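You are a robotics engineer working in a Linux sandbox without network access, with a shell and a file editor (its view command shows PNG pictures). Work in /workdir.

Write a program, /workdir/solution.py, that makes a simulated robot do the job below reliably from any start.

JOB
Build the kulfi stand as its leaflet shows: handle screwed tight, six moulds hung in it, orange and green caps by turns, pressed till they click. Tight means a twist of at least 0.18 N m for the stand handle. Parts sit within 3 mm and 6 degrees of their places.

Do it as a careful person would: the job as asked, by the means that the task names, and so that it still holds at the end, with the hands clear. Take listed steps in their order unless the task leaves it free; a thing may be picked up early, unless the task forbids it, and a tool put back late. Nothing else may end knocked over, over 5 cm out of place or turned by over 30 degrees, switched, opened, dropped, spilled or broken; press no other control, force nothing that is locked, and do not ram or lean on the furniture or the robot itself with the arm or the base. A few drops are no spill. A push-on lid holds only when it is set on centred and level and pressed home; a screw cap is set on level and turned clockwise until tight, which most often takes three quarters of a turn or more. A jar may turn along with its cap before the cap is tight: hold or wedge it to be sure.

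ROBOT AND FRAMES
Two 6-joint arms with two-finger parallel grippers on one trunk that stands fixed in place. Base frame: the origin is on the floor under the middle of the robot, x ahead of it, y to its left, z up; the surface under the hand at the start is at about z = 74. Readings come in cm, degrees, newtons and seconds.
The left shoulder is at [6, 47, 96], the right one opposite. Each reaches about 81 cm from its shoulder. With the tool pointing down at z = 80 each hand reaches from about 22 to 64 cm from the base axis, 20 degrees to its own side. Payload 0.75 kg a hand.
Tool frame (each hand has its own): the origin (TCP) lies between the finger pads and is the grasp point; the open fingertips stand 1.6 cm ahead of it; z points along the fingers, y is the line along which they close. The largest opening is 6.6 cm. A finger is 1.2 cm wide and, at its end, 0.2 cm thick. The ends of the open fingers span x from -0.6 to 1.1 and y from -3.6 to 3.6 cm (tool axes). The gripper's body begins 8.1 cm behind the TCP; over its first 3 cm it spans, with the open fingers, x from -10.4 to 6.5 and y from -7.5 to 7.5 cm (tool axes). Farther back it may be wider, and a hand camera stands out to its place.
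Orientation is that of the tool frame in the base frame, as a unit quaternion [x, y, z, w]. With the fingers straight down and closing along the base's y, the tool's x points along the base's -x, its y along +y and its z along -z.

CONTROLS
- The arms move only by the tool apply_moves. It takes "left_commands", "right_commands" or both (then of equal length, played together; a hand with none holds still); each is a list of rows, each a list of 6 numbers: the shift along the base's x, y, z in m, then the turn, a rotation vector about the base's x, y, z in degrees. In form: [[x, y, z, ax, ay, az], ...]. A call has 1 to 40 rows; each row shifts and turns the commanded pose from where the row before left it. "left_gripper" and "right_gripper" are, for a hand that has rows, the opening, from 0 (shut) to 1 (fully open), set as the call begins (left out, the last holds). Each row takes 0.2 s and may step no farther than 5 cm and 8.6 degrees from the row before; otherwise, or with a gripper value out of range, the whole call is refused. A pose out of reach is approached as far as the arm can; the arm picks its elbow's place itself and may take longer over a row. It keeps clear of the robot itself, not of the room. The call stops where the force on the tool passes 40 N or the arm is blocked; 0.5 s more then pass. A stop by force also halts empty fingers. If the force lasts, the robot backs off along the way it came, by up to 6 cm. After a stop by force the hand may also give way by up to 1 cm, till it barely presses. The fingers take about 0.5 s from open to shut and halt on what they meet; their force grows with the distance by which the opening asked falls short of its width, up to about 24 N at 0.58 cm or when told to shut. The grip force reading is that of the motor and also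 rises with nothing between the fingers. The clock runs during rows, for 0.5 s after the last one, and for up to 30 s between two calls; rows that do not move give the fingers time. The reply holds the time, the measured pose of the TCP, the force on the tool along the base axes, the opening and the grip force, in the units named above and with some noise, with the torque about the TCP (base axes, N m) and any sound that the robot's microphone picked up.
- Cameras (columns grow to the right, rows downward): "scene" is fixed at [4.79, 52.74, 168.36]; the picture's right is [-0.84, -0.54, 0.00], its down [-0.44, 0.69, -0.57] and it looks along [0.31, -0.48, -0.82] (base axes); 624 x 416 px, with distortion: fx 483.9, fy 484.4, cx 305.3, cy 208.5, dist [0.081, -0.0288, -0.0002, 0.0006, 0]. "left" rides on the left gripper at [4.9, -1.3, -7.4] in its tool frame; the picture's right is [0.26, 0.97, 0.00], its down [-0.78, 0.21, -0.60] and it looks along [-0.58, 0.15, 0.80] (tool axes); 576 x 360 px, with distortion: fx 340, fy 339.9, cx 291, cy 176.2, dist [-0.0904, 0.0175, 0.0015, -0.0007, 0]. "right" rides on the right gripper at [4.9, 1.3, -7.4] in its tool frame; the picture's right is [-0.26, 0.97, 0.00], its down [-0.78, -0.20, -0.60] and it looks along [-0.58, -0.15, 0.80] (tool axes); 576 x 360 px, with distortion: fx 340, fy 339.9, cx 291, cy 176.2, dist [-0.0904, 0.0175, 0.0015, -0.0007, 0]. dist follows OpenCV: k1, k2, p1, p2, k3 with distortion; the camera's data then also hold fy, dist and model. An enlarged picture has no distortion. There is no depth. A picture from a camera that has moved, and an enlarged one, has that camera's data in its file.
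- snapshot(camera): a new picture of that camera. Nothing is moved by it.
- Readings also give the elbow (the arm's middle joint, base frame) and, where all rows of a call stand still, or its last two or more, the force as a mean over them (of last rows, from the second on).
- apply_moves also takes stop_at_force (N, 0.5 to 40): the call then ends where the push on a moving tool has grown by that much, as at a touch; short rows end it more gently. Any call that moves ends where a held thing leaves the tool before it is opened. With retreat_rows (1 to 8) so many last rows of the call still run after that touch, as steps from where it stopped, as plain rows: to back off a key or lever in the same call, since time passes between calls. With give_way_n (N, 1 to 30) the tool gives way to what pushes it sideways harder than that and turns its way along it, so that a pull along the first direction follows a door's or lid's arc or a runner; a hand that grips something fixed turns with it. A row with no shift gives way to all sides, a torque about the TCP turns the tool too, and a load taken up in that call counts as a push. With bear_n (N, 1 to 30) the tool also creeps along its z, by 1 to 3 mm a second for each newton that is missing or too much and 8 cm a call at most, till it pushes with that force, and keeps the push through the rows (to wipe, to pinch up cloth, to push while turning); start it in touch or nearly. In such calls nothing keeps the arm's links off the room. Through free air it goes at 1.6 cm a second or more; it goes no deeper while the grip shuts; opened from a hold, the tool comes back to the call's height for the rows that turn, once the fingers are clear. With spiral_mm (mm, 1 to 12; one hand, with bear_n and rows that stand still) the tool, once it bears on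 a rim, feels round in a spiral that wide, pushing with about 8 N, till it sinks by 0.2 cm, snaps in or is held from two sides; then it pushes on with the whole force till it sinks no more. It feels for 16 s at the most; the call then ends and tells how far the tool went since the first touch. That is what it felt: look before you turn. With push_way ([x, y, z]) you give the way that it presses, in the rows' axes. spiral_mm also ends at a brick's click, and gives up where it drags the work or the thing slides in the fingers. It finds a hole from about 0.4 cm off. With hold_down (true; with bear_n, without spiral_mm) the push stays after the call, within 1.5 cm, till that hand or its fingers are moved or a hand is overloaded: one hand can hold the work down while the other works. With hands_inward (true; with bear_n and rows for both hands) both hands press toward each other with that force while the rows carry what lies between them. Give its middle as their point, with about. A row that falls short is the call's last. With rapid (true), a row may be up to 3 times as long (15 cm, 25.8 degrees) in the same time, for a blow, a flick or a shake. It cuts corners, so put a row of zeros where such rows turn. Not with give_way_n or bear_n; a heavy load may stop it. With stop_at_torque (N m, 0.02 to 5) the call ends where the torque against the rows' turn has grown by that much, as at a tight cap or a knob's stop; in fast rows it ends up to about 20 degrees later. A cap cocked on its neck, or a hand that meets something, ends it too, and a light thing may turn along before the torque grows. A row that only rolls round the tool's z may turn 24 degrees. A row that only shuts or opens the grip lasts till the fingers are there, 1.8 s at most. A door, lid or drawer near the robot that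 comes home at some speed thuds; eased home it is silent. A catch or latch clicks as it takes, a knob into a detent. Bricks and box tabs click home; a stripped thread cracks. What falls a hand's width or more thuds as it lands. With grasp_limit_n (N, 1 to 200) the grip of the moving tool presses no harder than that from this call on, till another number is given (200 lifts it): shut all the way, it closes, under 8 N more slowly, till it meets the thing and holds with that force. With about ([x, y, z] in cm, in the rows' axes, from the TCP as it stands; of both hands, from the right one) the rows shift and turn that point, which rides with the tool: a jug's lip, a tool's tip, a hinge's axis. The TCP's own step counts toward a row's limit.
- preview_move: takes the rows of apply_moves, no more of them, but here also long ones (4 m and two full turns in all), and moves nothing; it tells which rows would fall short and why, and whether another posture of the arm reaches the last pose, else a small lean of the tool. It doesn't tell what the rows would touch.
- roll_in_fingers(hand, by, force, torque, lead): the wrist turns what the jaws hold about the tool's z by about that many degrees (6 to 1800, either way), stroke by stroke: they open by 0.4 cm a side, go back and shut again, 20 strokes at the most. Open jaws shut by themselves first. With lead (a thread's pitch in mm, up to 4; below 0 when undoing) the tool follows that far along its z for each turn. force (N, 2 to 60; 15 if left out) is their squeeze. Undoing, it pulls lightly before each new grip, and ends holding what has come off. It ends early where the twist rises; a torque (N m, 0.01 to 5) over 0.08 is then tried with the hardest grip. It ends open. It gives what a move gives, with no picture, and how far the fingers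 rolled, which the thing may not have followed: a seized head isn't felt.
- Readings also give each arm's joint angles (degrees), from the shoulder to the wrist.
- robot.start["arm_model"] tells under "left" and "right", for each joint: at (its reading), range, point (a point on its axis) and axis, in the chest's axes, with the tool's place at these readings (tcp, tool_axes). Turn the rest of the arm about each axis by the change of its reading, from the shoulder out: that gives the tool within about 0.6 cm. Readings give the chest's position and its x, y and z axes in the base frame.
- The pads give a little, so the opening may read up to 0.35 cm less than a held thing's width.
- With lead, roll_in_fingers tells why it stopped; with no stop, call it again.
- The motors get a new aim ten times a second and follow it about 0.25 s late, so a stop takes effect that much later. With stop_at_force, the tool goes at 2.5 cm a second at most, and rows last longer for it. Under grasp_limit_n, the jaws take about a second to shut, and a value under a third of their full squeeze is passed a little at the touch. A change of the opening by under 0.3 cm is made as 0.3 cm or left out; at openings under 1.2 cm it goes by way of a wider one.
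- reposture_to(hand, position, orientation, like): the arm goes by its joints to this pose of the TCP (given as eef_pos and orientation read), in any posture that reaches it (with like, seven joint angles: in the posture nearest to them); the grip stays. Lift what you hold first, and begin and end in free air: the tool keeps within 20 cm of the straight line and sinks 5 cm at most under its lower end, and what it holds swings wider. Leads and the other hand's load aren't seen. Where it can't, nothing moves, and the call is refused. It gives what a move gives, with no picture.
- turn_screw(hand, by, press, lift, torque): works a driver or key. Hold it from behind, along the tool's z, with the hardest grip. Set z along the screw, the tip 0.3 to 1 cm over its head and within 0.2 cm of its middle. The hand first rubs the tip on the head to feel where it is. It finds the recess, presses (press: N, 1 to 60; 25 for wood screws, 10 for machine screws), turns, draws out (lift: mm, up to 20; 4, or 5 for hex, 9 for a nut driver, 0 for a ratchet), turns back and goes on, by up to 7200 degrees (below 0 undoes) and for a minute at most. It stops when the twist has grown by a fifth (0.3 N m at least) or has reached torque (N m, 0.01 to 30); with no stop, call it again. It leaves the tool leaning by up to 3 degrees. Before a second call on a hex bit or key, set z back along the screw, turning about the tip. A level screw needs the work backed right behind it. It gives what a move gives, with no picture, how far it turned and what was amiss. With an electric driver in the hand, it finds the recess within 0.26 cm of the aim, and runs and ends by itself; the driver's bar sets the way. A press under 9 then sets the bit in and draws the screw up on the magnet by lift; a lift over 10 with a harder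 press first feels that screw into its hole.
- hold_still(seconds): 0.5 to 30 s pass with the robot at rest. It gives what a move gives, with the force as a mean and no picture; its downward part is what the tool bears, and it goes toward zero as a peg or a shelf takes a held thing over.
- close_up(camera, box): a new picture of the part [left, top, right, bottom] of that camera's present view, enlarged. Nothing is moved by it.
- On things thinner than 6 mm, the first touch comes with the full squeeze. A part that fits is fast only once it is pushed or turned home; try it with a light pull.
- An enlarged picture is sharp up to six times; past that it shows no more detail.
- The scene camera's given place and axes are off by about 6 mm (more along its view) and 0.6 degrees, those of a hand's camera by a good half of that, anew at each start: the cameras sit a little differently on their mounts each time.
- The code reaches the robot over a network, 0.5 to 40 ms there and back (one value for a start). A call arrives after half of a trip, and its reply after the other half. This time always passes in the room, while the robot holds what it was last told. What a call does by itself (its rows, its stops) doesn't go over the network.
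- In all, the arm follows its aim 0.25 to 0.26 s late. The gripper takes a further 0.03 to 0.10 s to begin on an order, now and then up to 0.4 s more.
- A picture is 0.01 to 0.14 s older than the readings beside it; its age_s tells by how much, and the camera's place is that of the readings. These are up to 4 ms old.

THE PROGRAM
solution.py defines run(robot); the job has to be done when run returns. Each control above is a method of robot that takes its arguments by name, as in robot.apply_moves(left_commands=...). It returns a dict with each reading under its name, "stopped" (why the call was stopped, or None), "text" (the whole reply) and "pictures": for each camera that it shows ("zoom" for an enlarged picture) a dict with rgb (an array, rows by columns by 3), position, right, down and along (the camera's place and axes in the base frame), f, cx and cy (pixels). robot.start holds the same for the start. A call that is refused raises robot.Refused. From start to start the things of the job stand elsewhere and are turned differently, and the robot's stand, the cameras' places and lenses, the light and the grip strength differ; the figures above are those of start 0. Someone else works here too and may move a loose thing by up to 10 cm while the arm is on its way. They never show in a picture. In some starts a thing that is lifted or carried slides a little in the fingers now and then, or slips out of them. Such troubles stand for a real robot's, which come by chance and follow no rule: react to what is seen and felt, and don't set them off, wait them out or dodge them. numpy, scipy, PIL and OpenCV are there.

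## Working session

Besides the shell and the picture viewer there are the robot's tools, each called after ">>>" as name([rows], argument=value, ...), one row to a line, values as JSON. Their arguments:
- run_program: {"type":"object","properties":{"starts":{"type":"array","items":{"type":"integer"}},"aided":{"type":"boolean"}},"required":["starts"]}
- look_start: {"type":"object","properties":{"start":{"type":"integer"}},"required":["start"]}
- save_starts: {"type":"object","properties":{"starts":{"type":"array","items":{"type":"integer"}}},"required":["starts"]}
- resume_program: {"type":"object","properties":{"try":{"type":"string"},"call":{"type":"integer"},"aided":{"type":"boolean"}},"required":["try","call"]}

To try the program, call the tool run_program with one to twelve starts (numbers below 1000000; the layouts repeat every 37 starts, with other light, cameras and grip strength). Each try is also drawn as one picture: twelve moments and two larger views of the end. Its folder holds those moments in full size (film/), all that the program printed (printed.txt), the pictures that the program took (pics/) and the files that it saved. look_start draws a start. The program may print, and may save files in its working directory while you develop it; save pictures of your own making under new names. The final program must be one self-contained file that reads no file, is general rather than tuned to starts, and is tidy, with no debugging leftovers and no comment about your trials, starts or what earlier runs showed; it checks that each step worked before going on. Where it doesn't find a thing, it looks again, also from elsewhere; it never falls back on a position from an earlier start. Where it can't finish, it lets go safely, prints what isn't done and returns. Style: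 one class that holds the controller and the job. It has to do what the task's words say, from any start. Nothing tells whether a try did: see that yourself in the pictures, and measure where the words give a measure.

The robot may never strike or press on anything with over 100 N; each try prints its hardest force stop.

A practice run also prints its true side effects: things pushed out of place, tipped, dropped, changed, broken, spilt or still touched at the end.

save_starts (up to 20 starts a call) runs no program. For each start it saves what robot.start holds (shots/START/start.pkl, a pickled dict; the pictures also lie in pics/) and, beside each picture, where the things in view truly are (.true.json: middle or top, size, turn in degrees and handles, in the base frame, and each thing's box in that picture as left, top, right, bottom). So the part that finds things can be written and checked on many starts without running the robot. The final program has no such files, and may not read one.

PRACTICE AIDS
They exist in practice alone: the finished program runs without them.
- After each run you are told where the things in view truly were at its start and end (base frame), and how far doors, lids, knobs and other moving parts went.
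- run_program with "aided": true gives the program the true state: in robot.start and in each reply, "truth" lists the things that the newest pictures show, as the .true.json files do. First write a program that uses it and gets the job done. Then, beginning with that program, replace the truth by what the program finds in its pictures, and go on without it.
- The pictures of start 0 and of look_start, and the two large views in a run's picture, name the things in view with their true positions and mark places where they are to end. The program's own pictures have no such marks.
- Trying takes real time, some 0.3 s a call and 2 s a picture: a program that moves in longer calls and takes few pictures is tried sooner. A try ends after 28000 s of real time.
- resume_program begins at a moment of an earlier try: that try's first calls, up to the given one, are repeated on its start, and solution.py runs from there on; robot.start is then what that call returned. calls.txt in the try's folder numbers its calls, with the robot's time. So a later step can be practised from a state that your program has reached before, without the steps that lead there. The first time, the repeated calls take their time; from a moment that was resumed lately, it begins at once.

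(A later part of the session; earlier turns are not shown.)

```bash
cd /workdir && cat src/50_controller.py src/55_world.py
```

```text
# ---------------------------------------------------------------- controller and job

SURVEY = (    # point looked at (x, y to the arm's own side), distance, azimuth to the middle, lean, roll
    ((58, 36), 44, 15, 40, 20), ((56, 4), 42, 45, 42, 0), ((54, 34), 48, -5, 30, -40), ((45, 30), 41, 55, 15, 30),
    ((50, 22), 45, 25, 30, -70), ((50, 12), 48, 55, 30, -40), ((38, 44), 46, 35, 10, -60), ((30, 40), 48, 45, 15, -40),
    ((54, 16), 40, 72, 45, 0), ((44, 8), 46, 40, 20, 25), ((34, 4), 46, 60, 15, 50), ((54, 22), 40, -22, 45, 0),
    ((52, 22), 45, 25, 30, 70), ((44, 38), 46, 35, 15, 80), ((52, 44), 48, -40, 0, 70))
PARTS = {'foot': 1, 'disc': 1, 'orange cap': 3, 'green cap': 3, 'handle': 1, 'sleeve': 1, 'mould': 6}
SURE = {'foot': 0.62, 'disc': 0.42, 'handle': 0.45, 'sleeve': 0.55, 'mould': 0.44, **dict.fromkeys(CAPS, 0.55)}
FALLS = ((fallen_poses, 0), (rest_poses, 1.6), (rest_poses, 6), (rest_poses, 7.2))    # also on a cap, the rack, the disc
LEAST_ROOM = {False: 0.12, True: -0.05}    # for the hand at a grasp, usually and in an awkward corner
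WEIGHTS = {'foot': 3.0, 'disc': 3.0, 'mould': 1.0}    # newtons that the hand bears; the foot is only slid
LYING_TILTS = {'sleeve': 90, 'handle': 86.5, 'mould': 79, **dict.fromkeys(CAPS, 90)}
HANG = 5.6    # how far a mould's tip hangs below the top of its hole
DETOUR_COST, MOST_COST = 3.0, {False: 14.0, True: 24.0}
PECKS = [np.zeros((2, 3)), *(np.r_[np.zeros((1, 3)), 0.2 * heading(np.arange(a, 360.0, 120))] for a in (0, 60))]
TIGHT, STROKE = 0.18, 145
ROD_SEATS = {'sleeve': 1.2, 'disc': 7.0, 'handle': 9.0}
THREAD = 0.5
CAP_DEPTH, HARDEST_PRESS = 1.2, 33
LIFTS = {'mould': 7.5, 'sleeve': 11, 'disc': 5.5}    # what takes a part out of its hole or off the rod


class KulfiBuilder:
    """Drives both arms, keeps a model of what is on the table, and does the job."""

    def __init__(self, robot):
        self.robot = robot
        self.arms = [Record(name=name, side=side, errors=np.zeros(15), held=None, hold=None, trim=np.zeros((2, 6)))
                     for name, side in (('left', -1), ('right', 1))]
        self.left, self.right = self.arms
        self.note(robot.start)
        for arm in self.arms:
            arm.aim, arm.grip, arm.astray = arm.q.copy(), arm.gap, True
        self.parts, self.views, self.lenses = [], [], {}
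        self.rack = self.cap_board = self.table_edge = None
        self.scenery, self.leaflet = np.zeros((0, 3)), []
        self.chance = np.random.default_rng(0)
        self.said, self.heard, self.tight, self.failures = '', '', False, 0

    # ------------------------------------------------------------ readings and calibrated poses

    def note(self, reply):
        self.reply = reply
        for arm in self.arms:
            frame = Rotation.from_quat(reply[arm.name + '_orientation']).as_matrix()
            arm.q = inverse(arm.side, np.array(reply[arm.name + '_eef_pos'], float), frame)
            joints = np.delete(reply[arm.name + '_joint angles'], 2)
            if abs(arm.q - joints).max() > 3:
                arm.q = joints
            arm.gap = reply[arm.name + '_finger_gap']
            arm.force, arm.torque = (np.array(reply[arm.name + name]) for name in ('_contact_force', '_ft_torque'))

    def call(self, control, **arguments):
        reply = getattr(self.robot, control)(**arguments)
        if 'left_eef_pos' in reply:
            self.note(reply)
        self.said = reply['text']
        self.heard += str(reply.get('heard', ''))
        for arm in self.arms if reply['stopped'] else ():    # a stop resets the commands of both arms
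            arm.aim, arm.astray = arm.q.copy(), True
        return reply

    def other(self, arm):
        return self.right if arm is self.left else self.left

    def links(self, arm, q=None):
        """True TCP, tool frame, elbow and wrist at the present or given readings."""
        tcp, frame, elbow, wrist = forward(arm.side, (arm.q if q is None else q) + arm.errors[:6])
        return tcp + arm.errors[6:9], frame, elbow + arm.errors[6:9], wrist + arm.errors[6:9]

    def tool(self, arm, q=None):
        return self.links(arm, q)[:2]

    def load(self, arm):
        """Where the part is that a hand holds."""
        return carried(arm.hold, *self.tool(arm))

    def joints_for(self, arm, tcp, frame):
        return inverse(arm.side, tcp - arm.errors[6:9], frame) - arm.errors[:6]

    def arm_bodies(self, arm):
        """Gripper and forearm as convex bodies where they are now."""
        tcp, frame, elbow, wrist = self.links(arm)
        return ([placed(body, tcp, frame) for body in gripper(arm.side, round(arm.gap * 10))]
                + [placed(FOREARM_BODY, elbow, frame_along(unit(wrist - elbow)))])

    # ------------------------------------------------------------ moving

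    def follow(self, arm, path, speed=1.0, grip=None, touching=False, settle=0, push=0.0, **options):
        """Runs through joint waypoints, leading each joint by its play. False if the robot stopped early."""
        weight = (WEIGHTS.get(arm.held.kind, 0) if arm.held else 0) - push
        edges = joint_play(arm.q, weight) + arm.trim
        slack = (arm.q - arm.aim - edges[0]) / (edges[1] - edges[0])
        if touching or abs(path[-1] - arm.q).max() > 8:
            slack = np.clip(slack, 0, 1)
        aims, last, run = [arm.aim], arm.q, np.zeros(6)
        for q in path:
            step = q - last
            run = np.where(step * run >= 0, run + step, step)
            slack = np.clip(slack - step / 0.25, np.minimum(slack, 0), np.maximum(slack, 1))
            edges = joint_play(q, weight) + arm.trim
            aims.append(q - edges[0] - slack * (edges[1] - edges[0]))
            last = q
        if not self.command(arm, aims, speed, grip, settle, **options):
            return False
        if not touching and weight < 2 and not arm.astray:
            miss = np.clip(arm.trim + arm.q - last, -0.5, 0.5) - arm.trim
            arm.trim += 0.5 * miss * [(run > 0.4) & (slack <= 0), (run < -0.4) & (slack >= 1)]
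            arm.trim[1] = np.maximum(arm.trim[1], arm.trim[0] - 0.8 * np.ptp(joint_play(last), axis=0))
        return True

    def command(self, arm, aims, speed=1.0, grip=None, settle=0, **options):
        """Sends joint commands as rows of tool steps. False if the robot stopped early or can't follow them."""
        tcps, frames = forward(arm.side, np.array(aims))[:2]
        angles = np.maximum(length(turns_between(frames)), abs(np.diff(aims, axis=0))[:, 5])
        counts = np.maximum(length(np.diff(tcps, axis=0)) / 4.3, angles / 8.0) / speed
        aims = np.concatenate([aims[:1], *(np.linspace(a, b, int(count) + 2)[1:]
                                           for a, b, count in zip(aims, aims[1:], counts)), *[aims[-1:]] * settle])
        tcps, frames = forward(arm.side, aims)[:2]
        rows = np.c_[np.diff(tcps, axis=0) / 100, turns_between(frames)]
        if grip is not None:
            arm.grip = grip
            options[arm.name + '_gripper'] = float(np.clip(grip / FULL_GAP, 0, 1))
        for first in range(0, len(rows), 40):
            batch = {arm.name + '_commands': rows[first:first + 40].tolist()}
            if rows.any() and 'fall short' in self.call('preview_move', **batch)['text']:
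                return False
            reply = self.call('apply_moves', **batch, **options)
            if reply['stopped']:
                return False
            arm.aim = aims[min(first + 40, len(rows))]
            if 'out of reach' in reply['text'] or abs(arm.q - arm.aim).max() > 15:
                arm.aim, arm.astray = arm.q - joint_play(arm.q).mean(0), True
                self.reposture(arm, arm.aim)
                return False
        return True

    def sweep(self, arm, start, end, speed=1.0):
        """Waypoints of an even joint move that starts and ends gently."""
        tcps, frames = self.tool(arm, np.linspace(start, end, 9))
        rows = max(length(np.diff(tcps, axis=0)).sum() / 4.0, length(turns_between(frames)).sum() / 7.5) / speed
        count = int(rows) + 2
        pace = np.minimum(np.minimum(np.arange(count), np.arange(count)[::-1]) + 0.5, 1)
        return start + (np.cumsum(pace) / pace.sum())[:, None] * (end - start)

    def reposture(self, arm, q):
        """Goes to joint angles by the robot's own planner, after which the commanded pose is known exactly."""
        tcp, frame = forward(arm.side, q)[:2]
        try:
            reply = self.call('reposture_to', hand=arm.name, position=list(tcp), like=list(np.insert(q, 2, 0)),
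                              orientation=list(Rotation.from_matrix(frame).as_quat()))
        except self.robot.Refused:
            return False
        if not reply['stopped']:
            arm.aim, arm.astray = q, False
        return not reply['stopped']

    # ------------------------------------------------------------ pictures and calibration

    def picture(self, arm, zoom=None):
        """A picture of a hand's camera, or of a box in it, with the camera's calibrated pose."""
        if zoom is None:
            shot = self.call('snapshot', camera=arm.name)['pictures'][arm.name]
        else:
            shot = self.call('close_up', camera=arm.name, box=[int(side) for side in zoom])['pictures']['zoom']
        frame = Rotation.from_matrix(np.c_[shot['right'], shot['down'], shot['along']]).as_matrix()
        view = Record(rgb=shot['rgb'], side=arm.side, q=arm.q, read_pose=(np.array(shot['position'], float), frame),
                      focal=np.array([shot['f'], shot.get('fy', shot['f'])]), centre=np.array([shot['cx'], shot['cy']]),
                      distortion=np.array(shot.get('dist', np.zeros(5)), float),
                      postures=[(each.q, each.gap) for each in self.arms])
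        return self.register(view)

    def register(self, view):
        """Sets a view's camera pose, and the robot's bodies in it, by the present calibration."""
        view.eye, view.frame = camera_pose(view.side, self.arms[view.side > 0].errors, view.q, *view.read_pose)
        view.robot = [PLATFORM]
        for arm, (q, gap) in zip(self.arms, view.postures):
            bodies = self.arm_bodies(Record(side=arm.side, errors=arm.errors, q=q, gap=gap))
            view.robot += bodies[:2] if arm.side == view.side else bodies
        if view.distortion.any():
            tcp, frame = self.tool(self.arms[view.side > 0], view.q)
            self.lenses[view.side] = Record(**{**vars(view), 'eye': (view.eye - tcp) @ frame, 'frame': frame.T @ view.frame})
        return view

    def survey(self):
        """Pictures of the table from many wrist postures; both arms end at home."""
        for arm in sorted(self.arms, key=lambda each: abs(self.tool(each)[0][1])):
            if not self.reposture(arm, HOME):
                self.follow(arm, self.sweep(arm, arm.q, HOME))
            self.command(arm, [arm.aim] * 2, grip=FULL_GAP)
        for arm in self.arms:
            for (x, y), distance, azimuth, lean, roll in SURVEY:
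                pose = aimed_camera(arm.side, np.array([x, -arm.side * y, 76]), distance, arm.side * azimuth, lean,
                                    -arm.side * roll)
                if self.follow(arm, self.sweep(arm, arm.q, self.joints_for(arm, *pose)), settle=2):
                    view = self.picture(arm)
                    view.features = keypoints(view)
                    self.views.append(view)
            self.follow(arm, self.sweep(arm, arm.q, HOME))

    def calibrate(self):
        """Finds the arms' errors and the fixed things, and sets the height so that the boards lie where they do."""
        errors, _, points = bundle_adjust(self.views, np.array([arm.errors for arm in self.arms]))
        self.set_errors(errors)
        self.rack = self.find_fixture('rack', (52, 27), 20)
        self.cap_board = self.find_fixture('cap board', (50, -27), 20)
        rise = BOARD_TOP - (self.rack.origin[2] + self.cap_board.origin[2]) / 2
        errors[:, 8] += rise
        self.set_errors(errors)
        self.rack.origin[2] = self.cap_board.origin[2] = BOARD_TOP
        between = (self.rack.origin + self.cap_board.origin) / 2
        self.table_edge = self.find_fixture('table edge', between - (BOARD[0] + 8) * X, 5)
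        self.table_edge.origin[2] = TABLE
        self.find_scenery(points + rise * UP)

    def set_errors(self, errors):
        for arm, found in zip(self.arms, errors):
            arm.errors = found.copy()
        for view in self.views:
            self.register(view)

    def find_fixture(self, kind, centre, radius):
        views = views_of(np.array([*centre[:2], TABLE]), self.views, 12)
        guesses = [guess for _, guess in search([kind], centre, radius, views[:8], 0.8)[:4]]
        return max((fit(guess, views, loose_spread(guess, 0.5)) for guess in guesses), key=lambda part: part.support)

    def find_scenery(self, points):
        """Notes the board's pegs, the things beside it and the leaflet, from the triangulated features."""
        points = points[((points > [15, -200, TABLE + 1.2]) & (points < [110, 200, 112])).all(1)]
        points = points[(length(points[:, None] - points) < 4).sum(1) >= 4]
        beside = points[((points - self.rack.origin) @ self.rack.frame[:, 1] > BOARD[1] + 3) & (points[:, 2] < 82)]
        self.scenery = np.r_[beside, PEGS.reshape(-1, 3) @ self.rack.frame.T + self.rack.origin]
        behind = points[points[:, 0] > min(self.rack.origin[0], self.cap_board.origin[0]) + BOARD[0]]
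        if len(behind) < 20:
            return
        corners = behind[np.random.default_rng(0).integers(len(behind), size=(3, 400))]
        normals = unit(np.cross(corners[1] - corners[0], corners[2] - corners[0]))
        on = (abs(behind @ normals.T - (corners[0] * normals).sum(1)) < 0.5) & (abs(normals[:, 0]) > 0.5)
        sheet = behind[on[:, on.sum(0).argmax()]]
        patch = connected_components(abs(sheet[:, 1:2] - sheet[:, 1]) < 5)[1]
        sheet = sheet[patch == np.bincount(patch).argmax()]
        centre = sheet.mean(0)
        normal = np.linalg.svd(sheet - centre, full_matrices=False)[2][2]
        frame = resting_frame(normal * np.sign(normal[0]))
        low, high = ((sheet - centre) @ frame).min(0), ((sheet - centre) @ frame).max(0)
        high[0] = (TABLE - centre[2]) / frame[2, 0]
        grid = box(np.arange(high[0], low[0] - 4, -1.2), np.arange(low[1] - 3, high[1] + 4, 1.2), (0,))
        self.scenery = np.r_[self.scenery, grid @ frame.T + centre]
        self.leaflet = [placed(hull(box((low[0], high[0]), (low[1], high[1]), (0, 8))), centre, frame)]

    # ------------------------------------------------------------ what is where

    def ground(self, points):
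        """Height of the table or board under points."""
        height = np.full(points.shape[:-1], TABLE)
        for board in (self.rack, self.cap_board):
            height[(abs((points - board.origin) @ board.frame[:, :2]) < np.array(BOARD) + 0.3).all(-1)] = BOARD_TOP
        return height

    def others(self, *but):
        """The parts that lie or stand somewhere, and the rack."""
        return [self.rack] + [part for part in self.parts if part.place not in ('hand', 'lost')
                              and not any(part is each for each in but)]

    def blockers(self, part, *but):
        """Bodies that may hide the part."""
        return self.leaflet + bodies_of(other for other in self.others(part, *but)
                                        if length((other.origin - part.origin)[:2]) < 30)

    def obstacles(self, *but):
        return np.concatenate([self.scenery] + [skin_of(part) for part in self.others(*but)])

    def rate(self, guess, views, replaces=None):
        """Fits a guess, and rates by outline and colour how sure it is that such a part is there."""
        blockers = self.blockers(guess, replaces)
        found = fit(guess, views, loose_spread(guess), blockers)
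        found.rating = (found.support * (0.4 + 0.6 * min(1, 1.4 * tint_of(found, views, blockers)))
                        * found.evidence / (found.evidence + 8) / SURE[found.kind])
        if self.overlaps(found, replaces) or not self.rests(found, replaces):
            found.rating = 0.0
        return found

    def rests(self, found, replaces):
        """Whether something bears a part where it is found."""
        skin = skin_of(found)
        lowest = skin[skin[:, 2].argmin()]
        return lowest[2] > TABLE - 0.6 and (lowest[2] < BOARD_TOP + 1.2 or self.nested(found) or any(
            distance_to(body, skin).min() < 0.5 for body in bodies_of(self.others(replaces))))

    def holes(self):
        """The middles of the holes in which moulds may hang: the rack's, then the disc's once that is screwed down."""
        return np.concatenate([np.array([middle for middle, _ in each.shape.holes]) @ each.frame.T + each.origin
                               for each in [self.rack] + (self.fitted('disc') if self.tight else [])])

    def nests(self, kind):
        """The origins at which a kind of part may stand in a hole, on the rod or on a mould."""
        if kind == 'mould':
            return list(self.holes() - HANG * UP)
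        if kind in CAPS:
            return [top_of(mould) - CAP_DEPTH * UP for mould in self.fitted('mould')]
        return [point_on(foot, ROD_SEATS[kind] + up) for foot in self.fitted('foot') for up in (0, 1, 2) if kind != 'foot']

    def nested(self, part):
        return tilt_of(part) < 35 and any(length(nest + part.shape.height / 2 * UP - middle_of(part)) < 1.2
                                          for nest in self.nests(part.kind))

    def part_named(self, kind):
        return next(part for part in self.parts if part.kind == kind)

    def fitted(self, *kinds):
        return [part for part in self.parts if part.kind in kinds and part.place == 'fitted']

    def unfitted(self, *kinds):
        return [part for part in self.parts if part.kind in kinds and part.place != 'fitted']

    def free_holes(self, *but):
        moulds = [point_on(part, HANG) for part in self.others(*but) if part.kind == 'mould']
        return [hole for hole in self.holes() if all(length(hole - mould) > 3 for mould in moulds)]

    def hole_spots(self, holes):
        return [thing('mould', hole - HANG * UP, np.eye(3), way=np.outer([1, 3, 5, LIFTS['mould']], UP)) for hole in holes]

    def overlaps(self, found, replaces=None):
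        """Whether a part would lie in the same space as a known one."""
        core = np.linspace(point_on(found, 0.7), point_on(found, found.shape.height - 0.7), 5)
        nested = self.nested(found)
        near = [other for other in self.others(replaces) if length(other.origin - found.origin) < 30
                and (other.shape.height == found.shape.height or not nested)]
        return any(distance_to(body, core).min() < 0.3 for body in bodies_of(near) + self.leaflet)

    def guesses(self, kinds, views, centres, poses=rest_poses, rise=0.0):
        """Poses that match the views in the squares around the centres, best first."""
        found = []
        for centre in centres:
            best = views_of(np.array([*centre[:2], TABLE + 2 + rise]), views, 6)
            found += search(kinds, centre, 8, best, poses=poses, rise=rise)[:25 * len(kinds)] if best else []
        return [guess for _, guess in sorted(found, key=lambda entry: -entry[0])]

    def candidates(self, kind, guesses, views, count, replaces=None):
        """The first guesses of a kind that don't clash with known parts, fitted and sorted by their rating."""
        rated = []
        for guess in guesses:
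            if len(rated) == count:
                break
            if guess.kind == kind and not self.overlaps(guess, replaces) and not any(
                    length(middle_of(guess) - middle_of(other)) < 1 and angle_between(
                        guess.frame[:, 2], other.frame[:, 2]) < 20 for other in rated):
                rated.append(self.rate(guess, views_of(middle_of(guess), views, 8), replaces))
        return sorted(rated, key=lambda found: -found.rating)

    def table_tiles(self):
        front = self.table_edge.origin[0]
        return box(front + np.array([7, 23, 39]), self.rack.origin[1] + np.arange(22, -80, -16), (0,))

    def take_stock(self):
        """Finds every part in the survey pictures; the doubtful ones get a close look."""
        guesses = self.guesses(list(PARTS), self.views, self.table_tiles())
        for kind, count in PARTS.items():
            for found in self.candidates(kind, guesses, self.views, 160 if kind == 'mould' else 12):
                if count and found.rating > 0.5 and not self.overlaps(found):
                    self.parts.append(thing(kind, found.origin, found.frame, misses=0,
                                            place='loose' if found.rating > 1 else 'doubtful'))
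                    count -= 1
            board = self.cap_board if kind in (*CAPS, 'disc') else self.rack
            self.parts += [thing(kind, board.origin - 3 * X, np.eye(3), misses=0, place='lost') for _ in range(count)]
```

```bash
cd /workdir && cat src/60_planning.py
```

```text
    # ------------------------------------------------------------ planning

    def surroundings(self, arm, *but):
        """Points that the arm has to keep clear of."""
        other = self.other(arm)
        load = [skin_of(self.load(other))] if other.held else []
        return np.concatenate([self.obstacles(*but), skin_of_bodies(self.arm_bodies(other)), *load])

    def room(self, bodies, origin, frame, points, raised=0.0):
        """How far bodies, given in a frame, stay from the points and the ground.

        Beside the mould board, where other things lie, the ground counts as raised. Elsewhere it may come closer.
        """
        extent = np.concatenate([body.corners for body in bodies])
        corners = extent @ frame.T + origin
        local = (points[points[:, 2] > corners[:, 2].min() - 3] - origin) @ frame
        for axis, (low, high) in enumerate(zip(extent.min(0) - 3, extent.max(0) + 3)):
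            local = local[(local[:, axis] > low) & (local[:, axis] < high)]
        beside = (corners - self.rack.origin) @ self.rack.frame[:, 1] > BOARD[1] + 4
        above = (corners[:, 2] - self.ground(corners) - raised * beside).min()
        return min(above + np.clip(1.5 * above, 0, 0.35), *(distance_to(body, local).min(initial=3) for body in bodies))

    def hand_room(self, arm, q, gap, points):
        """The least room that fingers, gripper and forearm have in a posture."""
        tcp, frame, elbow, wrist = self.links(arm, q)
        bodies = gripper(arm.side, round(gap * 10))
        forearm = frame_along(unit(wrist - elbow))
        return min(self.room(bodies[:2], tcp, frame, points), self.room(bodies[2:], tcp, frame, points, 4.5) - 0.3,
                   self.room([FOREARM_BODY], elbow, forearm, points[points[:, 2] > wrist[2] - 8]) - 0.5,
                   base_room(arm.side, q))

    def travel_room(self, arm, q, points):
        """The least room of the hand and what it holds; a load away from the table counts as having none."""
        room = self.hand_room(arm, q, arm.gap, points)
        if arm.held is None:
            return room
        load = carried(arm.hold, *self.tool(arm, q))
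        inside = min((middle_of(load) - self.table_edge.origin) @ self.table_edge.frame[:, 0],
                     (middle_of(load) - self.cap_board.origin) @ self.cap_board.frame[:, 1] + BOARD[1] + 3)
        return min(room, inside, self.room(load.shape.bodies, load.origin, load.frame, points, 4.5))

    def route(self, arm, goal, margin):
        """The shortest chain of joint postures to the goal that keeps a margin, or None."""
        points = self.surroundings(arm)
        ends = np.array([arm.q, goal])
        tcps, frames = self.tool(arm, ends)
        inward = unit((shoulder(arm.side) - tcps) * [1, 1, 0])
        vias = [self.joints_for(arm, tcps + up * UP + back * inward, frames) for up in (3, 7, 12, 19) for back in (0, 7)]
        vias += [self.joints_for(arm, tcps - back * frames[:, :, 2], frames) for back in (5, 12)]
        chance = np.random.default_rng(0)
        between = ends[0] + chance.random((40, 1)) * (ends[1] - ends[0])
        vias += [between + chance.normal([0, -15, -5, 0, 0, 0], [12, 12, 18, 20, 20, 20], (40, 6)), [HOME]]
        nodes = np.array([*ends] + [q for q in np.concatenate(vias)
                                    if joint_room(q) > 0 and self.travel_room(arm, q, points) > margin])
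        places = self.tool(arm, nodes)[0]
        cost = (length(places[:, None] - places) + 0.15 * length(nodes[:, None] - nodes) + 3
                + 0.4 * np.maximum(places[:, 2], places[:, None, 2]) - 0.4 * TABLE)
        end_rooms = np.array([self.travel_room(arm, q, points) for q in ends])

        @lru_cache(None)
        def is_free(i, j):
            for q in self.sweep(arm, nodes[i], nodes[j], 0.4):
                needed = min(margin, (end_rooms - 0.25 + 0.15 * length(self.tool(arm, q)[0] - tcps)).min())
                if self.travel_room(arm, q, points) < needed:
                    return False
            return True

        while True:
            before = dijkstra(cost, indices=1, return_predecessors=True)[1]
            if before[0] < 0:
                return None
            chain = [0]
            while chain[-1] != 1 and is_free(chain[-1], before[chain[-1]]):
                chain.append(before[chain[-1]])
            if chain[-1] == 1:
                return nodes[chain]
            cost[chain[-1], before[chain[-1]]] = cost[before[chain[-1]], chain[-1]] = 0

    def way_out(self, part):
        """Shifts that take a part from where it lies up into free air, first sideways if it lies under something."""
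        if self.nested(part):
            return np.outer(np.linspace(1, LIFTS.get(part.kind, 4), 4), UP)
        points = self.obstacles(part)
        start = min(0.3, self.room(part.shape.bodies, part.origin + 0.5 * UP, part.frame, points))
        best, best_room = None, -np.inf
        for distance, azimuth in [(0, 0), *product((1.5, 3, 5, 7), range(0, 360, 30))]:
            aside = [0.5 * UP + share * distance * heading(azimuth) for share in (0.33, 0.67, 1)]
            way = np.array(aside[:3 if distance else 0] + [aside[-1] + up * UP for up in (0.7, 2, 4)])
            room = min(self.room(part.shape.bodies, part.origin + shift, part.frame, points)
                       for shift in [*way, way[-1] + 2 * UP])
            if room > start - 0.15:
                return way
            if room > best_room:
                best, best_room = way, room
        return best

    def spots_of(self, part):
        """Where a part is, as spots to take it from; either end of a lying sleeve may be its top."""
        way = self.way_out(part)
        poses = [(part.origin, part.frame if part.kind == 'disc' else resting_frame(part.frame[:, 2]))]
        if part.kind == 'sleeve':
            poses.append((top_of(part), resting_frame(-part.frame[:, 2])))
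        return [thing(part.kind, *pose, way=way, misses=part.misses) for pose in poses]

    def visits(self, arm, hold, spots):
        """The ways to have a held thing at one of the spots that the joints allow, cheapest first.

        Each has the postures on the way in with open fingers, and those on the way out with the thing.
        """
        found = []
        for spot in spots:
            tcps, tools = tool_for(hold, spot.origin, spot.frame @ spin(2, np.arange(0, 360, 15.0)))
            places = np.concatenate([tcps[:, None] - BACK[:, None] * tools[:, None, :, 2], tcps[:, None] + spot.way], 1)
            qs = self.joints_for(arm, places, tools[:, None])
            spare = joint_room(qs).min(1)
            cost = (0.008 * angle_between(tools[:, :, 2], -UP) + 4 * tools[:, 2, 1] ** 2 + np.maximum(2 - spare / 7, 0) ** 2
                    + 0.001 * length(qs[:, 0] - HOME) + getattr(spot, 'cost', 0)
                    + getattr(spot, 'misses', 0) * self.chance.exponential(1.5, len(qs)))
            found += [Record(arm=arm, hold=hold, spot=spot, cost=cost[k], tcp=tcps[k], frame=tools[k],
                             empty=qs[k, :len(BACK)], laden=qs[k, len(BACK):])
                      for k in np.flatnonzero((spare > 1) & (np.ptp(qs, axis=1).max(1) < 90))]
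        return sorted(found, key=lambda visit: visit.cost)

    def is_stuck(self):
        """Whether it is time for tight and unusual grasps."""
        return self.failures > 1

    def best_visit(self, visits, points, limit=np.inf):
        """The visit that is cheapest once its tightness is counted, with the opening that suits it; or None."""
        best, least = None, LEAST_ROOM[self.is_stuck()]
        for visit in visits:
            if visit.cost >= limit:
                break
            arm, width = visit.arm, width_of(visit.hold)
            if base_room(arm.side, visit.empty[0] - joint_play(visit.empty[0], -getattr(visit.spot, 'push', 0))[0]) < 0:
                continue
            near = points[length(points - visit.tcp) < 45]
            for spare in (1.6, 1.1, 0.7):
                room = self.hand_room(arm, visit.empty[0], width + spare, near)
                for q in visit.empty[1:] if room > least else ():
                    room = min(room, self.hand_room(arm, q, width + spare, near))
                for q in visit.laden if room > least else ():
                    room = min(room, self.hand_room(arm, q, width, near))
                cost = visit.cost + max(2.4 - 4 * room, 0) ** 2 + 0.3 * (1.6 - spare)
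                if room > least and cost < limit:
                    best, limit = Record(**{**vars(visit), 'cost': cost, 'opening': width + spare}), cost
                if room > spare / 2 - 0.35 or room < -0.85:
                    break
        return best

    def plan_placing(self, arm, goals):
        """The best way to put the held part at one of the goals, or a little above it if the fingers need that."""
        for rise in (0, 0.3, 0.6):
            spots = [Record(**{**vars(goal), 'origin': goal.origin + rise * UP}) for goal in goals]
            visit = self.best_visit(self.visits(arm, arm.hold, spots), self.obstacles())
            if visit:
                return visit
        return None

    def plan_transfer(self, part, goals, limit, stops=()):
        """The first transfer in the cheapest chain that takes a part to a goal, by way of stops if need be; or None.

        The cost of a visit is worked out only when the chain that looks best so far has that visit in it.
        """
        grasps = [(arm, hold, cost / 2) for arm in self.arms for hold, cost in holds_for(part.kind, self.is_stuck())]
        places, points, known = [self.spots_of(part), goals, *([stop] for stop in stops)], self.obstacles(part), {}
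        fixed = np.add.outer([0, 0] + [DETOUR_COST / 2] * len(stops), [cost for _, _, cost in grasps])
        costs = fixed + np.c_[[0.2, 0.2] + [0.8] * len(stops)]
        while True:
            cost, chain = cheapest_chain(costs)
            if cost >= limit:
                return None
            link = next((link for link in [chain[0], *chain[::-1]] if link not in known), None)
            if link is None:
                return Record(part=part, take=known[chain[0]], put=known[chain[1]], cost=cost, direct=len(chain) == 2)
            known[link] = self.best_visit(self.visits(*grasps[link[1]][:2], places[link[0]]), points)
            costs[link] = fixed[link] + known[link].cost if known[link] else np.inf

    def free_sites(self, radius, points):
        """Level places on the table that are clear of the points within a radius, and how much more room each has."""
        edge = self.table_edge
        sites = box(np.arange(radius + 0.7, 42, 1.0), np.arange(-45, 46, 1.0), (0,)) @ edge.frame.T + edge.origin
        rims = self.ground(sites[:, None] + (radius + 0.2) * heading(np.arange(0, 360, 15.0)))
        sites[:, 2] = rims[:, 0]
        sites = sites[(np.ptp(rims, axis=1) == 0) & ((sites - self.rack.origin) @ self.rack.frame[:, 1] < BOARD[1])
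                      & ((sites - self.cap_board.origin) @ self.cap_board.frame[:, 1] > -BOARD[1])]
        spare = KDTree(points[:, :2]).query(sites[:, :2])[0] - radius
        return sites[spare > 0.4], spare[spare > 0.4]

    def parking_spots(self, part, area=()):
        """Spots away from an area where a part may be put down, to be taken anew with another grasp or hand.

        A cap is stood on its rim only to turn it over.
        """
        lying = part.kind in LYING_TILTS and (part.kind not in CAPS or tilt_of(part) > 100)
        radius = max(part.shape.height / 2 + 1 if lying else 0, part.shape.profile[:, 0].max() + 0.3)
        frames = [] if part.kind == 'mould' else [np.eye(3)]
        frames += list(spin(2, np.arange(0, 360, 45.0)) @ spin(1, LYING_TILTS[part.kind])) if lying else []
        sites, spare = self.free_sites(radius, np.array([*self.obstacles(part), *area]))
        left, right = (length((sites - shoulder(arm.side))[:, :2]) for arm in self.arms)
        cost = 0.1 * np.maximum(3 - spare, 0) ** 2 + 0.2 * np.maximum(self.table_edge.origin[0] + 10 - sites[:, 0], 0)
        spots = self.hole_spots(hole for hole in self.free_holes(part)
                                if part.kind == 'mould' and all(length((hole - point)[:2]) > 2.5 for point in area))
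        for reach in [np.maximum(left, right), left, right][:len(sites)] * (2 if lying else 5):
            best = (cost + 0.1 * np.maximum(reach - 45, 0)).argmin()
            for frame in frames:
                offset = part.shape.height / 2 * frame[:, 2] * [1, 1, 0] + (part.shape.skin @ frame[2]).min() * UP
                spots.append(thing(part.kind, sites[best] - offset, frame, way=np.outer([1, 4], UP)))
            cost = cost + 5 * (length(sites - sites[best]) < (8 if lying else 4))
        return spots

    def plan_move(self, parts, goals):
        """The cheapest transfer of one of the parts to a goal, or else to a spot from which it gets there; or None."""
        best, limit = None, MOST_COST[self.is_stuck()]
        for detours, part in product((False, True), parts):
            if detours and (limit < DETOUR_COST + 2 or (best and not best.direct)):
                break
            best = self.plan_transfer(part, goals, limit, self.parking_spots(part) if detours else ()) or best
            limit = best.cost if best else limit
        return best

    def plan_clearing(self, parts, goals):
        """The move of a loose neighbour that is in the way of taking one of the parts, or None."""
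        everything, square = self.parts, box(range(-9, 10, 3), range(-9, 10, 3), (0,))
        for part in parts:
            skin = KDTree(skin_of(part))
            near = sorted((other for other in self.others(part)[1:] if other.place != 'fitted' and other.kind != 'foot'
                           and length(middle_of(other) - middle_of(part)) < 22),
                          key=lambda other: skin.query(skin_of(other))[0].min())[:4]
            for count, other in enumerate(near, 1):
                self.parts = [each for each in everything if not any(each is gone for gone in near[:count])]
                helps = self.plan_move([part], goals)
                self.parts = everything
                if helps:
                    area = np.r_[middle_of(part) + square, middle_of(other) + square / 3]
                    return self.plan_transfer(other, self.parking_spots(other, area), MOST_COST[True])
        return None

    def plan_nudge(self, part):
        """The best stroke of the fingertips that draws a lying part to where it has more room or is nearer, or None."""
        skin, points, rolls = skin_of(part), self.obstacles(part), 45 < tilt_of(part) < 135
        if middle_of(part)[2] > BOARD_TOP + 2.6 or not (rolls or part.kind in CAPS):
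            return None
        around = KDTree(points[:, :2])

        def drawback(shift):
            moved = skin + shift
            reach = min(length((middle_of(part) + shift - shoulder(arm.side))[:2]) for arm in self.arms)
            blocked = ((self.ground(moved) - moved[:, 2]).max() > 0.5
                       or moved[:, 0].min() < min(self.table_edge.origin[0] + 4, skin[:, 0].min()))
            return max(reach - 56, 0) - min(around.query(moved[:, :2])[0].min(), 7) + 9 * blocked

        spots = []
        for (height, _, _), azimuth in product(GRIPS[part.kind], range(0, 360, 90 if rolls else 30)):
            way, touch = heading(azimuth + bearing(part.frame[:, 2])), point_on(part, height)
            touch[2] = skin[length((skin - touch)[:, :2]) < (0.9 if rolls else 2), 2].max()
            gain = drawback(0 * way) - drawback(2 * way)
            if gain > 0.3:
                spots.append(thing('fingertip', touch + (-0.7 if rolls else 1.3) * way, np.eye(3), cost=8 - 3 * gain,
                                   way=np.outer([1.5, 3], way), misses=part.misses))
        visits = [visit for arm in self.arms for hold in fingertip_holds() for visit in self.visits(arm, hold, spots)]
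        return self.best_visit(sorted(visits, key=lambda visit: visit.cost), np.r_[points, skin - 0.8 * UP])

    def viewpoints(self, arm, point, distances, leans, seen):
        """Free postures from which the arm's camera sees a point: near the present one, unlike the views seen."""
        grid = np.array(list(product(distances, range(0, 360, 15), leans, range(0, 360, 20))), float).T
        tcps, frames = aimed_camera(arm.side, point, *grid)
        qs, eyes = self.joints_for(arm, tcps, frames), tcps + frames @ lens_place(arm.side)
        cost = (0.004 * length(qs - arm.q) + 0.02 * grid[0] + np.maximum(1 - joint_room(qs) / 12, 0)
                + 0.15 * self.chance.random(len(qs)))
        for view in seen:
            cost += 4 * np.maximum(1 - angle_between(eyes - point, view.eye - point) / 70, 0)
        other = self.other(arm)
        bodies = bodies_of(part for part in self.others() if length(skin_of(part) - point).min() > 2.3)
        bodies += [PLATFORM, *self.leaflet, *(self.arm_bodies(other)[2:] if other.held else [])]
        points = self.surroundings(arm) if other.held else self.obstacles()
        probes = point + 1.2 * np.r_[np.zeros((1, 3)), heading(90.0 * np.arange(4)), [UP]]
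        given = []
        for covered, k in product((1, 4, 6), [k for k in np.argsort(cost) if joint_room(qs[k]) > 3][:400]):
            if (all(length(qs[k] - q) > 30 for q in given) and hidden(probes, eyes[k], bodies).sum() <= covered
                    and self.hand_room(arm, qs[k], FULL_GAP, points) > 2.3):
                given.append(qs[k])
                yield qs[k]
```

```bash
cd /workdir && cat src/65_handling.py
```

```text
    # ------------------------------------------------------------ going places

    def travel(self, arm, goal):
        """Goes to a posture around everything known. False if there is no way or the arm was stopped."""
        other = self.other(arm)
        if abs(other.q - HOME).max() > 10 and other.held is None and self.crowds(arm, goal):
            self.go_round(other, HOME)
        return self.go_round(arm, goal)

    def go_round(self, arm, goal):
        for margin, speed in ((2.2, 0.9), (0.9, 0.4)):
            chain = self.route(arm, goal, margin)
            if chain is not None:
                speed *= 1 if arm.held is None else 0.7
                path = np.concatenate([self.sweep(arm, a, b, speed) for a, b in zip(chain, chain[1:])])
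                arrived = self.follow(arm, path, settle=1)
                low, high = joint_play(arm.q, WEIGHTS.get(arm.held.kind, 0) if arm.held else 0)
                if arrived and (arm.astray or (abs(arm.q - arm.aim - (low + high) / 2) > (high - low) / 2 + 0.8).any()):
                    self.reposture(arm, arm.aim)
                return arrived
        return False

    def crowds(self, arm, goal):
        """Whether the other arm is near the direct way to a posture."""
        points = skin_of_bodies(self.arm_bodies(self.other(arm)))
        for q in np.linspace(arm.q, goal, 8):
            tcp, _, _, wrist = self.links(arm, q)
            if min(length(points - tcp).min(), length(points - (tcp + wrist) / 2).min()) < 15:
                return True
        return False

    def glide(self, arm, tcp, frame, step=1.0, **options):
        """Moves the tool straight to a pose, by so many cm a row. The other hand makes way if it has to."""
        start, facing = self.tool(arm)
        rotation = turn_of(frame @ facing.T)
        count = int(max(length(tcp - start), length(rotation) / 4) / step) + 1
        shares = np.arange(1, count + 1)[:, None] / count
        path = self.joints_for(arm, start + shares * (tcp - start), turn(shares * rotation) @ facing)
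        if abs(np.diff(path, axis=0, prepend=[arm.q])).max() > 30:
            return False
        return self.follow(arm, path, **options) or (
            'other arm' in self.said and self.go_round(self.other(arm), HOME) and self.follow(arm, path, **options))

    def miss_of(self, arm, tcp, frame, point):
        """How far a point that rides with the tool is from where it would be with the tool at a pose."""
        now, facing = self.tool(arm)
        return now + facing @ point - tcp - frame @ point

    def settle_at(self, arm, tcp, frame, point=(0, 0, 0), tolerance=0.15):
        """Moves to a pose in free air, and corrects until a point on the tool is there."""
        for attempt in range(6):
            if not self.glide(arm, tcp, frame, settle=1):
                return False
            miss = self.miss_of(arm, tcp, frame, point)
            if (length(miss * [1, 1, 0.25]) < tolerance * (1 + 0.15 * attempt)
                    or (length(miss) > 0.6 and unit(miss) @ arm.force > 12)):
                break
        return length(miss) < 0.7

    def set_grip(self, arm, gap, **options):
        return self.command(arm, [arm.aim] * 2, grip=gap, **options)

    # ------------------------------------------------------------ looking

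    def close_picture(self, arm, point, radius):
        """An enlarged picture of what lies around a point."""
        tcp, frame = self.tool(arm)
        lens = self.lenses[arm.side]
        view = Record(**vars(lens))
        view.eye, view.frame = tcp + frame @ lens.eye, frame @ lens.frame
        size = np.array(lens.rgb.shape[1::-1])
        half = size * min(0.5, radius * lens.focal[0] / length(point - view.eye) / size[1])
        centre = np.clip(project(view, point), half, size - half)
        return self.picture(arm, [*(centre - half), *(centre + half)] if half[1] < 0.4 * size[1] else None)

    def look_at(self, point, radius, count=2, distances=(22, 28, 35), leans=(15, 30, 45), arms=None):
        """Enlarged pictures of a place from different sides, by the free hands."""
        views = []
        arms = arms or sorted(self.arms, key=lambda each: length(shoulder(each.side) - point))
        for arm in [each for each in arms if each.held is None]:
            while len(views) < count and any(self.travel(arm, q) for q in islice(
                    self.viewpoints(arm, point, distances, leans, views), 3)):
                if arm.grip < FULL_GAP:
                    self.set_grip(arm, FULL_GAP)
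                views.append(self.close_picture(arm, point, radius))
        return views

    def move_to(self, part, found):
        part.origin, part.frame = found.origin, found.frame

    def remeasure(self, part, views, within=0.8):
        """Updates a part's pose if the views show it about where it is thought to be. Gives how sure that is, or 0."""
        found = self.rate(part, views, part)
        if found.rating < 0.8 or length(middle_of(found) - middle_of(part)) > within:
            return 0.0
        self.move_to(part, found)
        return found.rating

    def confirm(self, part):
        """Looks at a part from two sides, and at a cap for its open side. It counts as lost if it isn't there."""
        before = middle_of(part)
        views = self.look_at(before, 4 + part.shape.profile[:, 0].max())
        if part.kind in CAPS and self.remeasure(part, views, 2.0):
            sides = [fit(guess, views, 0.02 * loose_spread(guess), self.blockers(part)) for guess in (part, flipped(part))]
            self.move_to(part, max(sides, key=lambda found: (found.support - 0.4) * found.evidence))
        rating = self.remeasure(part, views, 2.0)
        if rating:
            part.place = 'confirmed' if rating > 1 and length(middle_of(part) - before) < 0.8 else 'loose'
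        elif views:
            part.place = 'lost'

    def search_for(self, part, centre):
        """Looks for a lost part around a place: as parts usually rest, then as it may have fallen."""
        views = self.look_at(centre * [1, 1, 0] + BOARD_TOP * UP, 30, 4, (36, 42), (10, 25, 40))
        centres = centre + box((-8, 8), (-8, 8), (0,))
        for ways in (((rest_poses, 0),), FALLS):
            found = self.candidates(part.kind, [thing(part.kind, nest, np.eye(3)) for nest in self.nests(part.kind)],
                                    views, 12, part)
            for way in ways:
                found += self.candidates(part.kind, self.guesses([part.kind], views, centres, *way), views, 60, part)
            for best in sorted(found, key=lambda each: -each.rating)[:3]:
                if best.rating > 0.6:
                    self.move_to(part, best)
                    self.confirm(part)
                if part.place != 'lost':
                    return

    def locate(self, part):
        """Makes sure of where a part is: looks at it, then around it, then all over the table."""
        if part.place == 'doubtful':
            self.confirm(part)
        last = middle_of(part)
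        for centre in [last, *sorted(self.table_tiles()[::2], key=lambda tile: length((tile - last)[:2]))]:
            if part.place == 'lost':
                self.search_for(part, centre)
        return part.place != 'lost'

    # ------------------------------------------------------------ taking and letting go

    def take(self, part, visit):
        """Grips a part and lifts it. False if it isn't in the hand then."""
        if self.grip(part, visit):
            return self.lift(visit.arm, part, visit.spot.way)
        part.place = 'doubtful'
        return False

    def grip(self, part, visit):
        """Looks at a part from just before the grasp, and shuts the fingers on it. False if they don't find it."""
        arm = visit.arm
        self.move_to(part, visit.spot)
        if not self.travel(arm, visit.empty[-1]):
            return False
        if abs(arm.grip - visit.opening) > 0.1:
            self.set_grip(arm, visit.opening)
        views = [self.picture(arm)]
        seen = self.remeasure(part, views)
        if part.place != 'confirmed' and (not seen or angle_between(part.frame[:, 2], visit.spot.frame[:, 2]) > 7):
            return False
        tcp, frame = self.grasp_pose(visit, part)
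        if seen and self.suits(visit, part) and self.glide(arm, tcp - 4 * frame[:, 2], frame, settle=1):
            self.remeasure(part, views + [self.picture(arm)])
            tcp, frame = self.grasp_pose(visit, part)
        free = (self.suits(visit, part) and self.settle_at(arm, tcp - 2.2 * frame[:, 2], frame)
                and self.glide(arm, tcp, frame, 0.5, settle=1, stop_at_force=22))
        if free and length(self.miss_of(arm, tcp, frame, np.zeros(3))) > 0.2:
            self.glide(arm, tcp, frame, 0.5, settle=1, touching=True)
        if free and length(self.miss_of(arm, tcp, frame, np.zeros(3))) < 0.5:
            self.set_grip(arm, 0, settle=1)
            if abs(arm.gap - width_of(visit.hold) + 0.15) < 0.45:
                return True
            self.set_grip(arm, visit.opening)
        self.withdraw(arm)
        return False

    def withdraw(self, arm):
        """Draws the open hand back along its fingers."""
        tcp, frame = self.tool(arm)
        self.glide(arm, tcp - BACK[1] * frame[:, 2], frame, 0.6)
        self.glide(arm, tcp - BACK[-1] * frame[:, 2], frame, 1.5, settle=1)

    def grasp_pose(self, visit, found):
        """The tool pose of a planned grasp on the part as it has been found since."""
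        planned = visit.frame @ visit.hold.frame
        return tool_for(visit.hold, found.origin, swing(planned[:, 2], found.frame[:, 2]) @ planned)

    def suits(self, visit, found):
        """Whether a planned grasp still suits the arm for the part as it has been found since."""
        tcp, frame = self.grasp_pose(visit, found)
        qs = self.joints_for(visit.arm, tcp - BACK[:, None] * frame[:, 2], frame)
        return (joint_room(qs).min() > -3 and abs(qs - visit.empty).max() < 25
                and self.hand_room(visit.arm, qs[0], visit.opening, self.obstacles(found)) > -0.4)

    def note_hold(self, arm, part):
        """Notes that a hand holds a part; shutting has brought it to the middle between the fingers."""
        hold = seen_from(part, *self.tool(arm))
        axis = hold.frame[:, 2]
        arm.hold = thing(part.kind, hold.origin * [1, 0, 1], swing(axis, unit(axis * [1, 0, 1])) @ hold.frame)
        arm.held, arm.width, arm.support, arm.sure, part.place = part, arm.gap, 0.0, True, 'hand'

    def lift(self, arm, part, way):
        """Lifts a part that has just been gripped. False if it doesn't come along."""
        tcp, frame = self.tool(arm)
        self.note_hold(arm, part)
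        corners = np.r_[[np.zeros(3)], way]
        shifts = np.concatenate([np.linspace(a, b, int(length(b - a) / 0.7) + 2)[1:] for a, b in zip(corners, corners[1:])])
        self.follow(arm, self.joints_for(arm, tcp + shifts, frame), settle=1)
        return self.still_holds(arm)

    def still_holds(self, arm):
        """Whether the fingers are still on the part; if not, it counts as lost from where the hand is."""
        if arm.astray:
            self.set_grip(arm, 0, settle=2)
        if arm.gap > 0.35:
            return True
        self.move_to(arm.held, self.load(arm))
        arm.held.place, arm.held = 'lost', None
        return False

    def measure_hold(self, arm, views, shifts=(0.15, 0.04, 0.15)):
        """Updates how the part sits in the fingers from pictures taken in the present pose. Gives where it is."""
        tcp, frame = self.tool(arm)
        guess, blockers = self.load(arm), self.blockers(self.load(arm))
        turns = frame * [0.7, 3, 0.7]
        spread = np.c_[np.r_[frame * shifts, np.zeros((3, 3))],
                       np.r_[np.cross(np.radians(turns.T), middle_of(guess) - tcp).T, turns]]
        found, slid = (fit(guess, views, scale * spread, blockers) for scale in (1, 4))
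        if slid.support > found.support + 0.08:
            found = slid
        if found.support < max(SURE[guess.kind] + 0.05, arm.support - 0.15):
            guesses = [thing(guess.kind, tcp + rotation @ (guess.origin - tcp) + slide * frame[:, 2], rotation @ guess.frame)
                       for rotation in turn(np.outer([-40, -20, 0, 20, 40], frame[:, 1])) for slide in (-1.3, 0, 1)]
            slid = max((fit(each, views, 3 * spread, blockers) for each in guesses), key=lambda each: each.support)
            found = slid if slid.support > found.support + 0.15 else found
        arm.hold, arm.support = seen_from(found, tcp, frame), found.support
        arm.sure = found.support > SURE[guess.kind] - 0.05 and abs(arm.gap - arm.width) < 0.7
        return found

    def release(self, arm, opening):
        """Opens the fingers and draws the hand back; gives a picture from there."""
        part = arm.held
        self.move_to(part, self.load(arm))
        self.set_grip(arm, opening)
        arm.held, part.place = None, 'loose'
        self.withdraw(arm)
        return self.picture(arm)

    def bring(self, arm, goals):
        """Carries the held part to above the best of the goals. Gives that visit, or None."""
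        self.measure_hold(arm, [self.picture(arm)])
        for _ in range(3):
            hold = arm.hold
            visit = self.plan_placing(arm, goals)
            arrived = visit and self.travel(arm, visit.laden[-1])
            if not self.still_holds(arm) or not visit:
                return None
            self.measure_hold(arm, [self.picture(arm)])
            if arrived and length(skin_of(arm.hold) - skin_of(hold)).max() < 1.2:
                return visit
        return None

    def placing_pose(self, arm, origin, axis):
        """The tool pose nearest to the present one that has the held part at an origin, along an axis."""
        frame = self.tool(arm)[1] @ arm.hold.frame
        return tool_for(arm.hold, origin, swing(frame[:, 2], axis) @ frame)

    def lower(self, arm, origin, axis, step=0.4, push=0.0):
        """Moves the held part to where it may touch something. Gives how far it stays above that."""
        self.glide(arm, *self.placing_pose(arm, origin, axis), step, settle=1, touching=True, push=push)
        return self.load(arm).origin[2] - origin[2]

    def put(self, arm, goal, opening):
        """Lowers the held part to a spot below it, lets go, and looks where it has come to rest."""
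        part = arm.held
        self.settle_at(arm, *self.placing_pose(arm, goal.origin + 2 * UP, goal.frame[:, 2]))
        self.lower(arm, goal.origin - 0.15 * UP, goal.frame[:, 2], 0.3)
        if not self.still_holds(arm):
            return False
        if not self.remeasure(part, [self.release(arm, opening)]):
            part.place = 'doubtful'
        return True

    def set_down(self, arm, goals):
        """Puts the held part down at one of the goals."""
        visit = self.bring(arm, goals)
        return bool(visit) and self.put(arm, visit.spot, visit.opening)

    def free_hands(self):
        """Puts down whatever a hand holds: on a free spot, or else gently on what is below it."""
        for arm in self.arms:
            part = arm.held
            for _ in range(2):
                if arm.held and self.still_holds(arm):
                    self.set_down(arm, self.parking_spots(part))
            if arm.held:
                tcp, frame = self.tool(arm)
                lowest = skin_of(carried(arm.hold, tcp, frame))[:, 2].min()
                self.glide(arm, tcp - (lowest - TABLE) * UP, frame, 0.4, touching=True, stop_at_force=12)
                self.release(arm, arm.gap + 1.2)
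                part.place = 'doubtful'

    def nudge(self, part):
        """Draws or rolls a part a little way under the tips of the shut fingers. False if that is of no use."""
        visit = self.plan_nudge(part)
        if not visit or not self.travel(visit.arm, visit.empty[-1]):
            return False
        arm = visit.arm
        self.set_grip(arm, 0)
        if self.settle_at(arm, visit.tcp - visit.frame[:, 2], visit.frame, tolerance=0.25):
            for shift in (0, visit.spot.way[-1]):
                self.glide(arm, visit.tcp + shift - 0.45 * UP, visit.frame, 0.3, settle=1, touching=True)
        self.withdraw(arm)
        part.place = 'doubtful'
        return True

    def fetch(self, parts, goals):
        """Gets one of the parts into a hand, held so that it can be put at one of the goals. Gives that arm, or None."""
        for _ in range(8):
            for arm in self.arms:
                if any(arm.held is part for part in parts) and arm.sure and self.plan_placing(arm, goals):
                    return arm
            self.free_hands()
            found = [part for part in parts if self.locate(part)]
            plan = self.plan_move(found, goals) or (self.plan_clearing(found, goals) if self.failures else None)
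            if plan is None:
                if not (self.failures and any(self.nudge(part) for part in found)):
                    return None
            elif not self.take(plan.part, plan.take):
                plan.part.misses += 1
            elif any(plan.put.spot is goal for goal in goals):
                return plan.take.arm
            else:
                self.set_down(plan.take.arm, [plan.put.spot])
        return None

    def deliver(self, parts, goals):
        """Takes one of the parts and brings it to above one of the goals. Gives that visit, or None."""
        arm = self.fetch(parts, goals)
        visit = arm and self.bring(arm, goals)
        return visit if visit and arm.sure else None

    def put_aside(self, part, area):
        """Moves a loose part to a spot away from an area, given by points."""
        visit = self.deliver([part], self.parking_spots(part, area))
        return bool(visit) and self.put(visit.arm, visit.spot, visit.opening)
```

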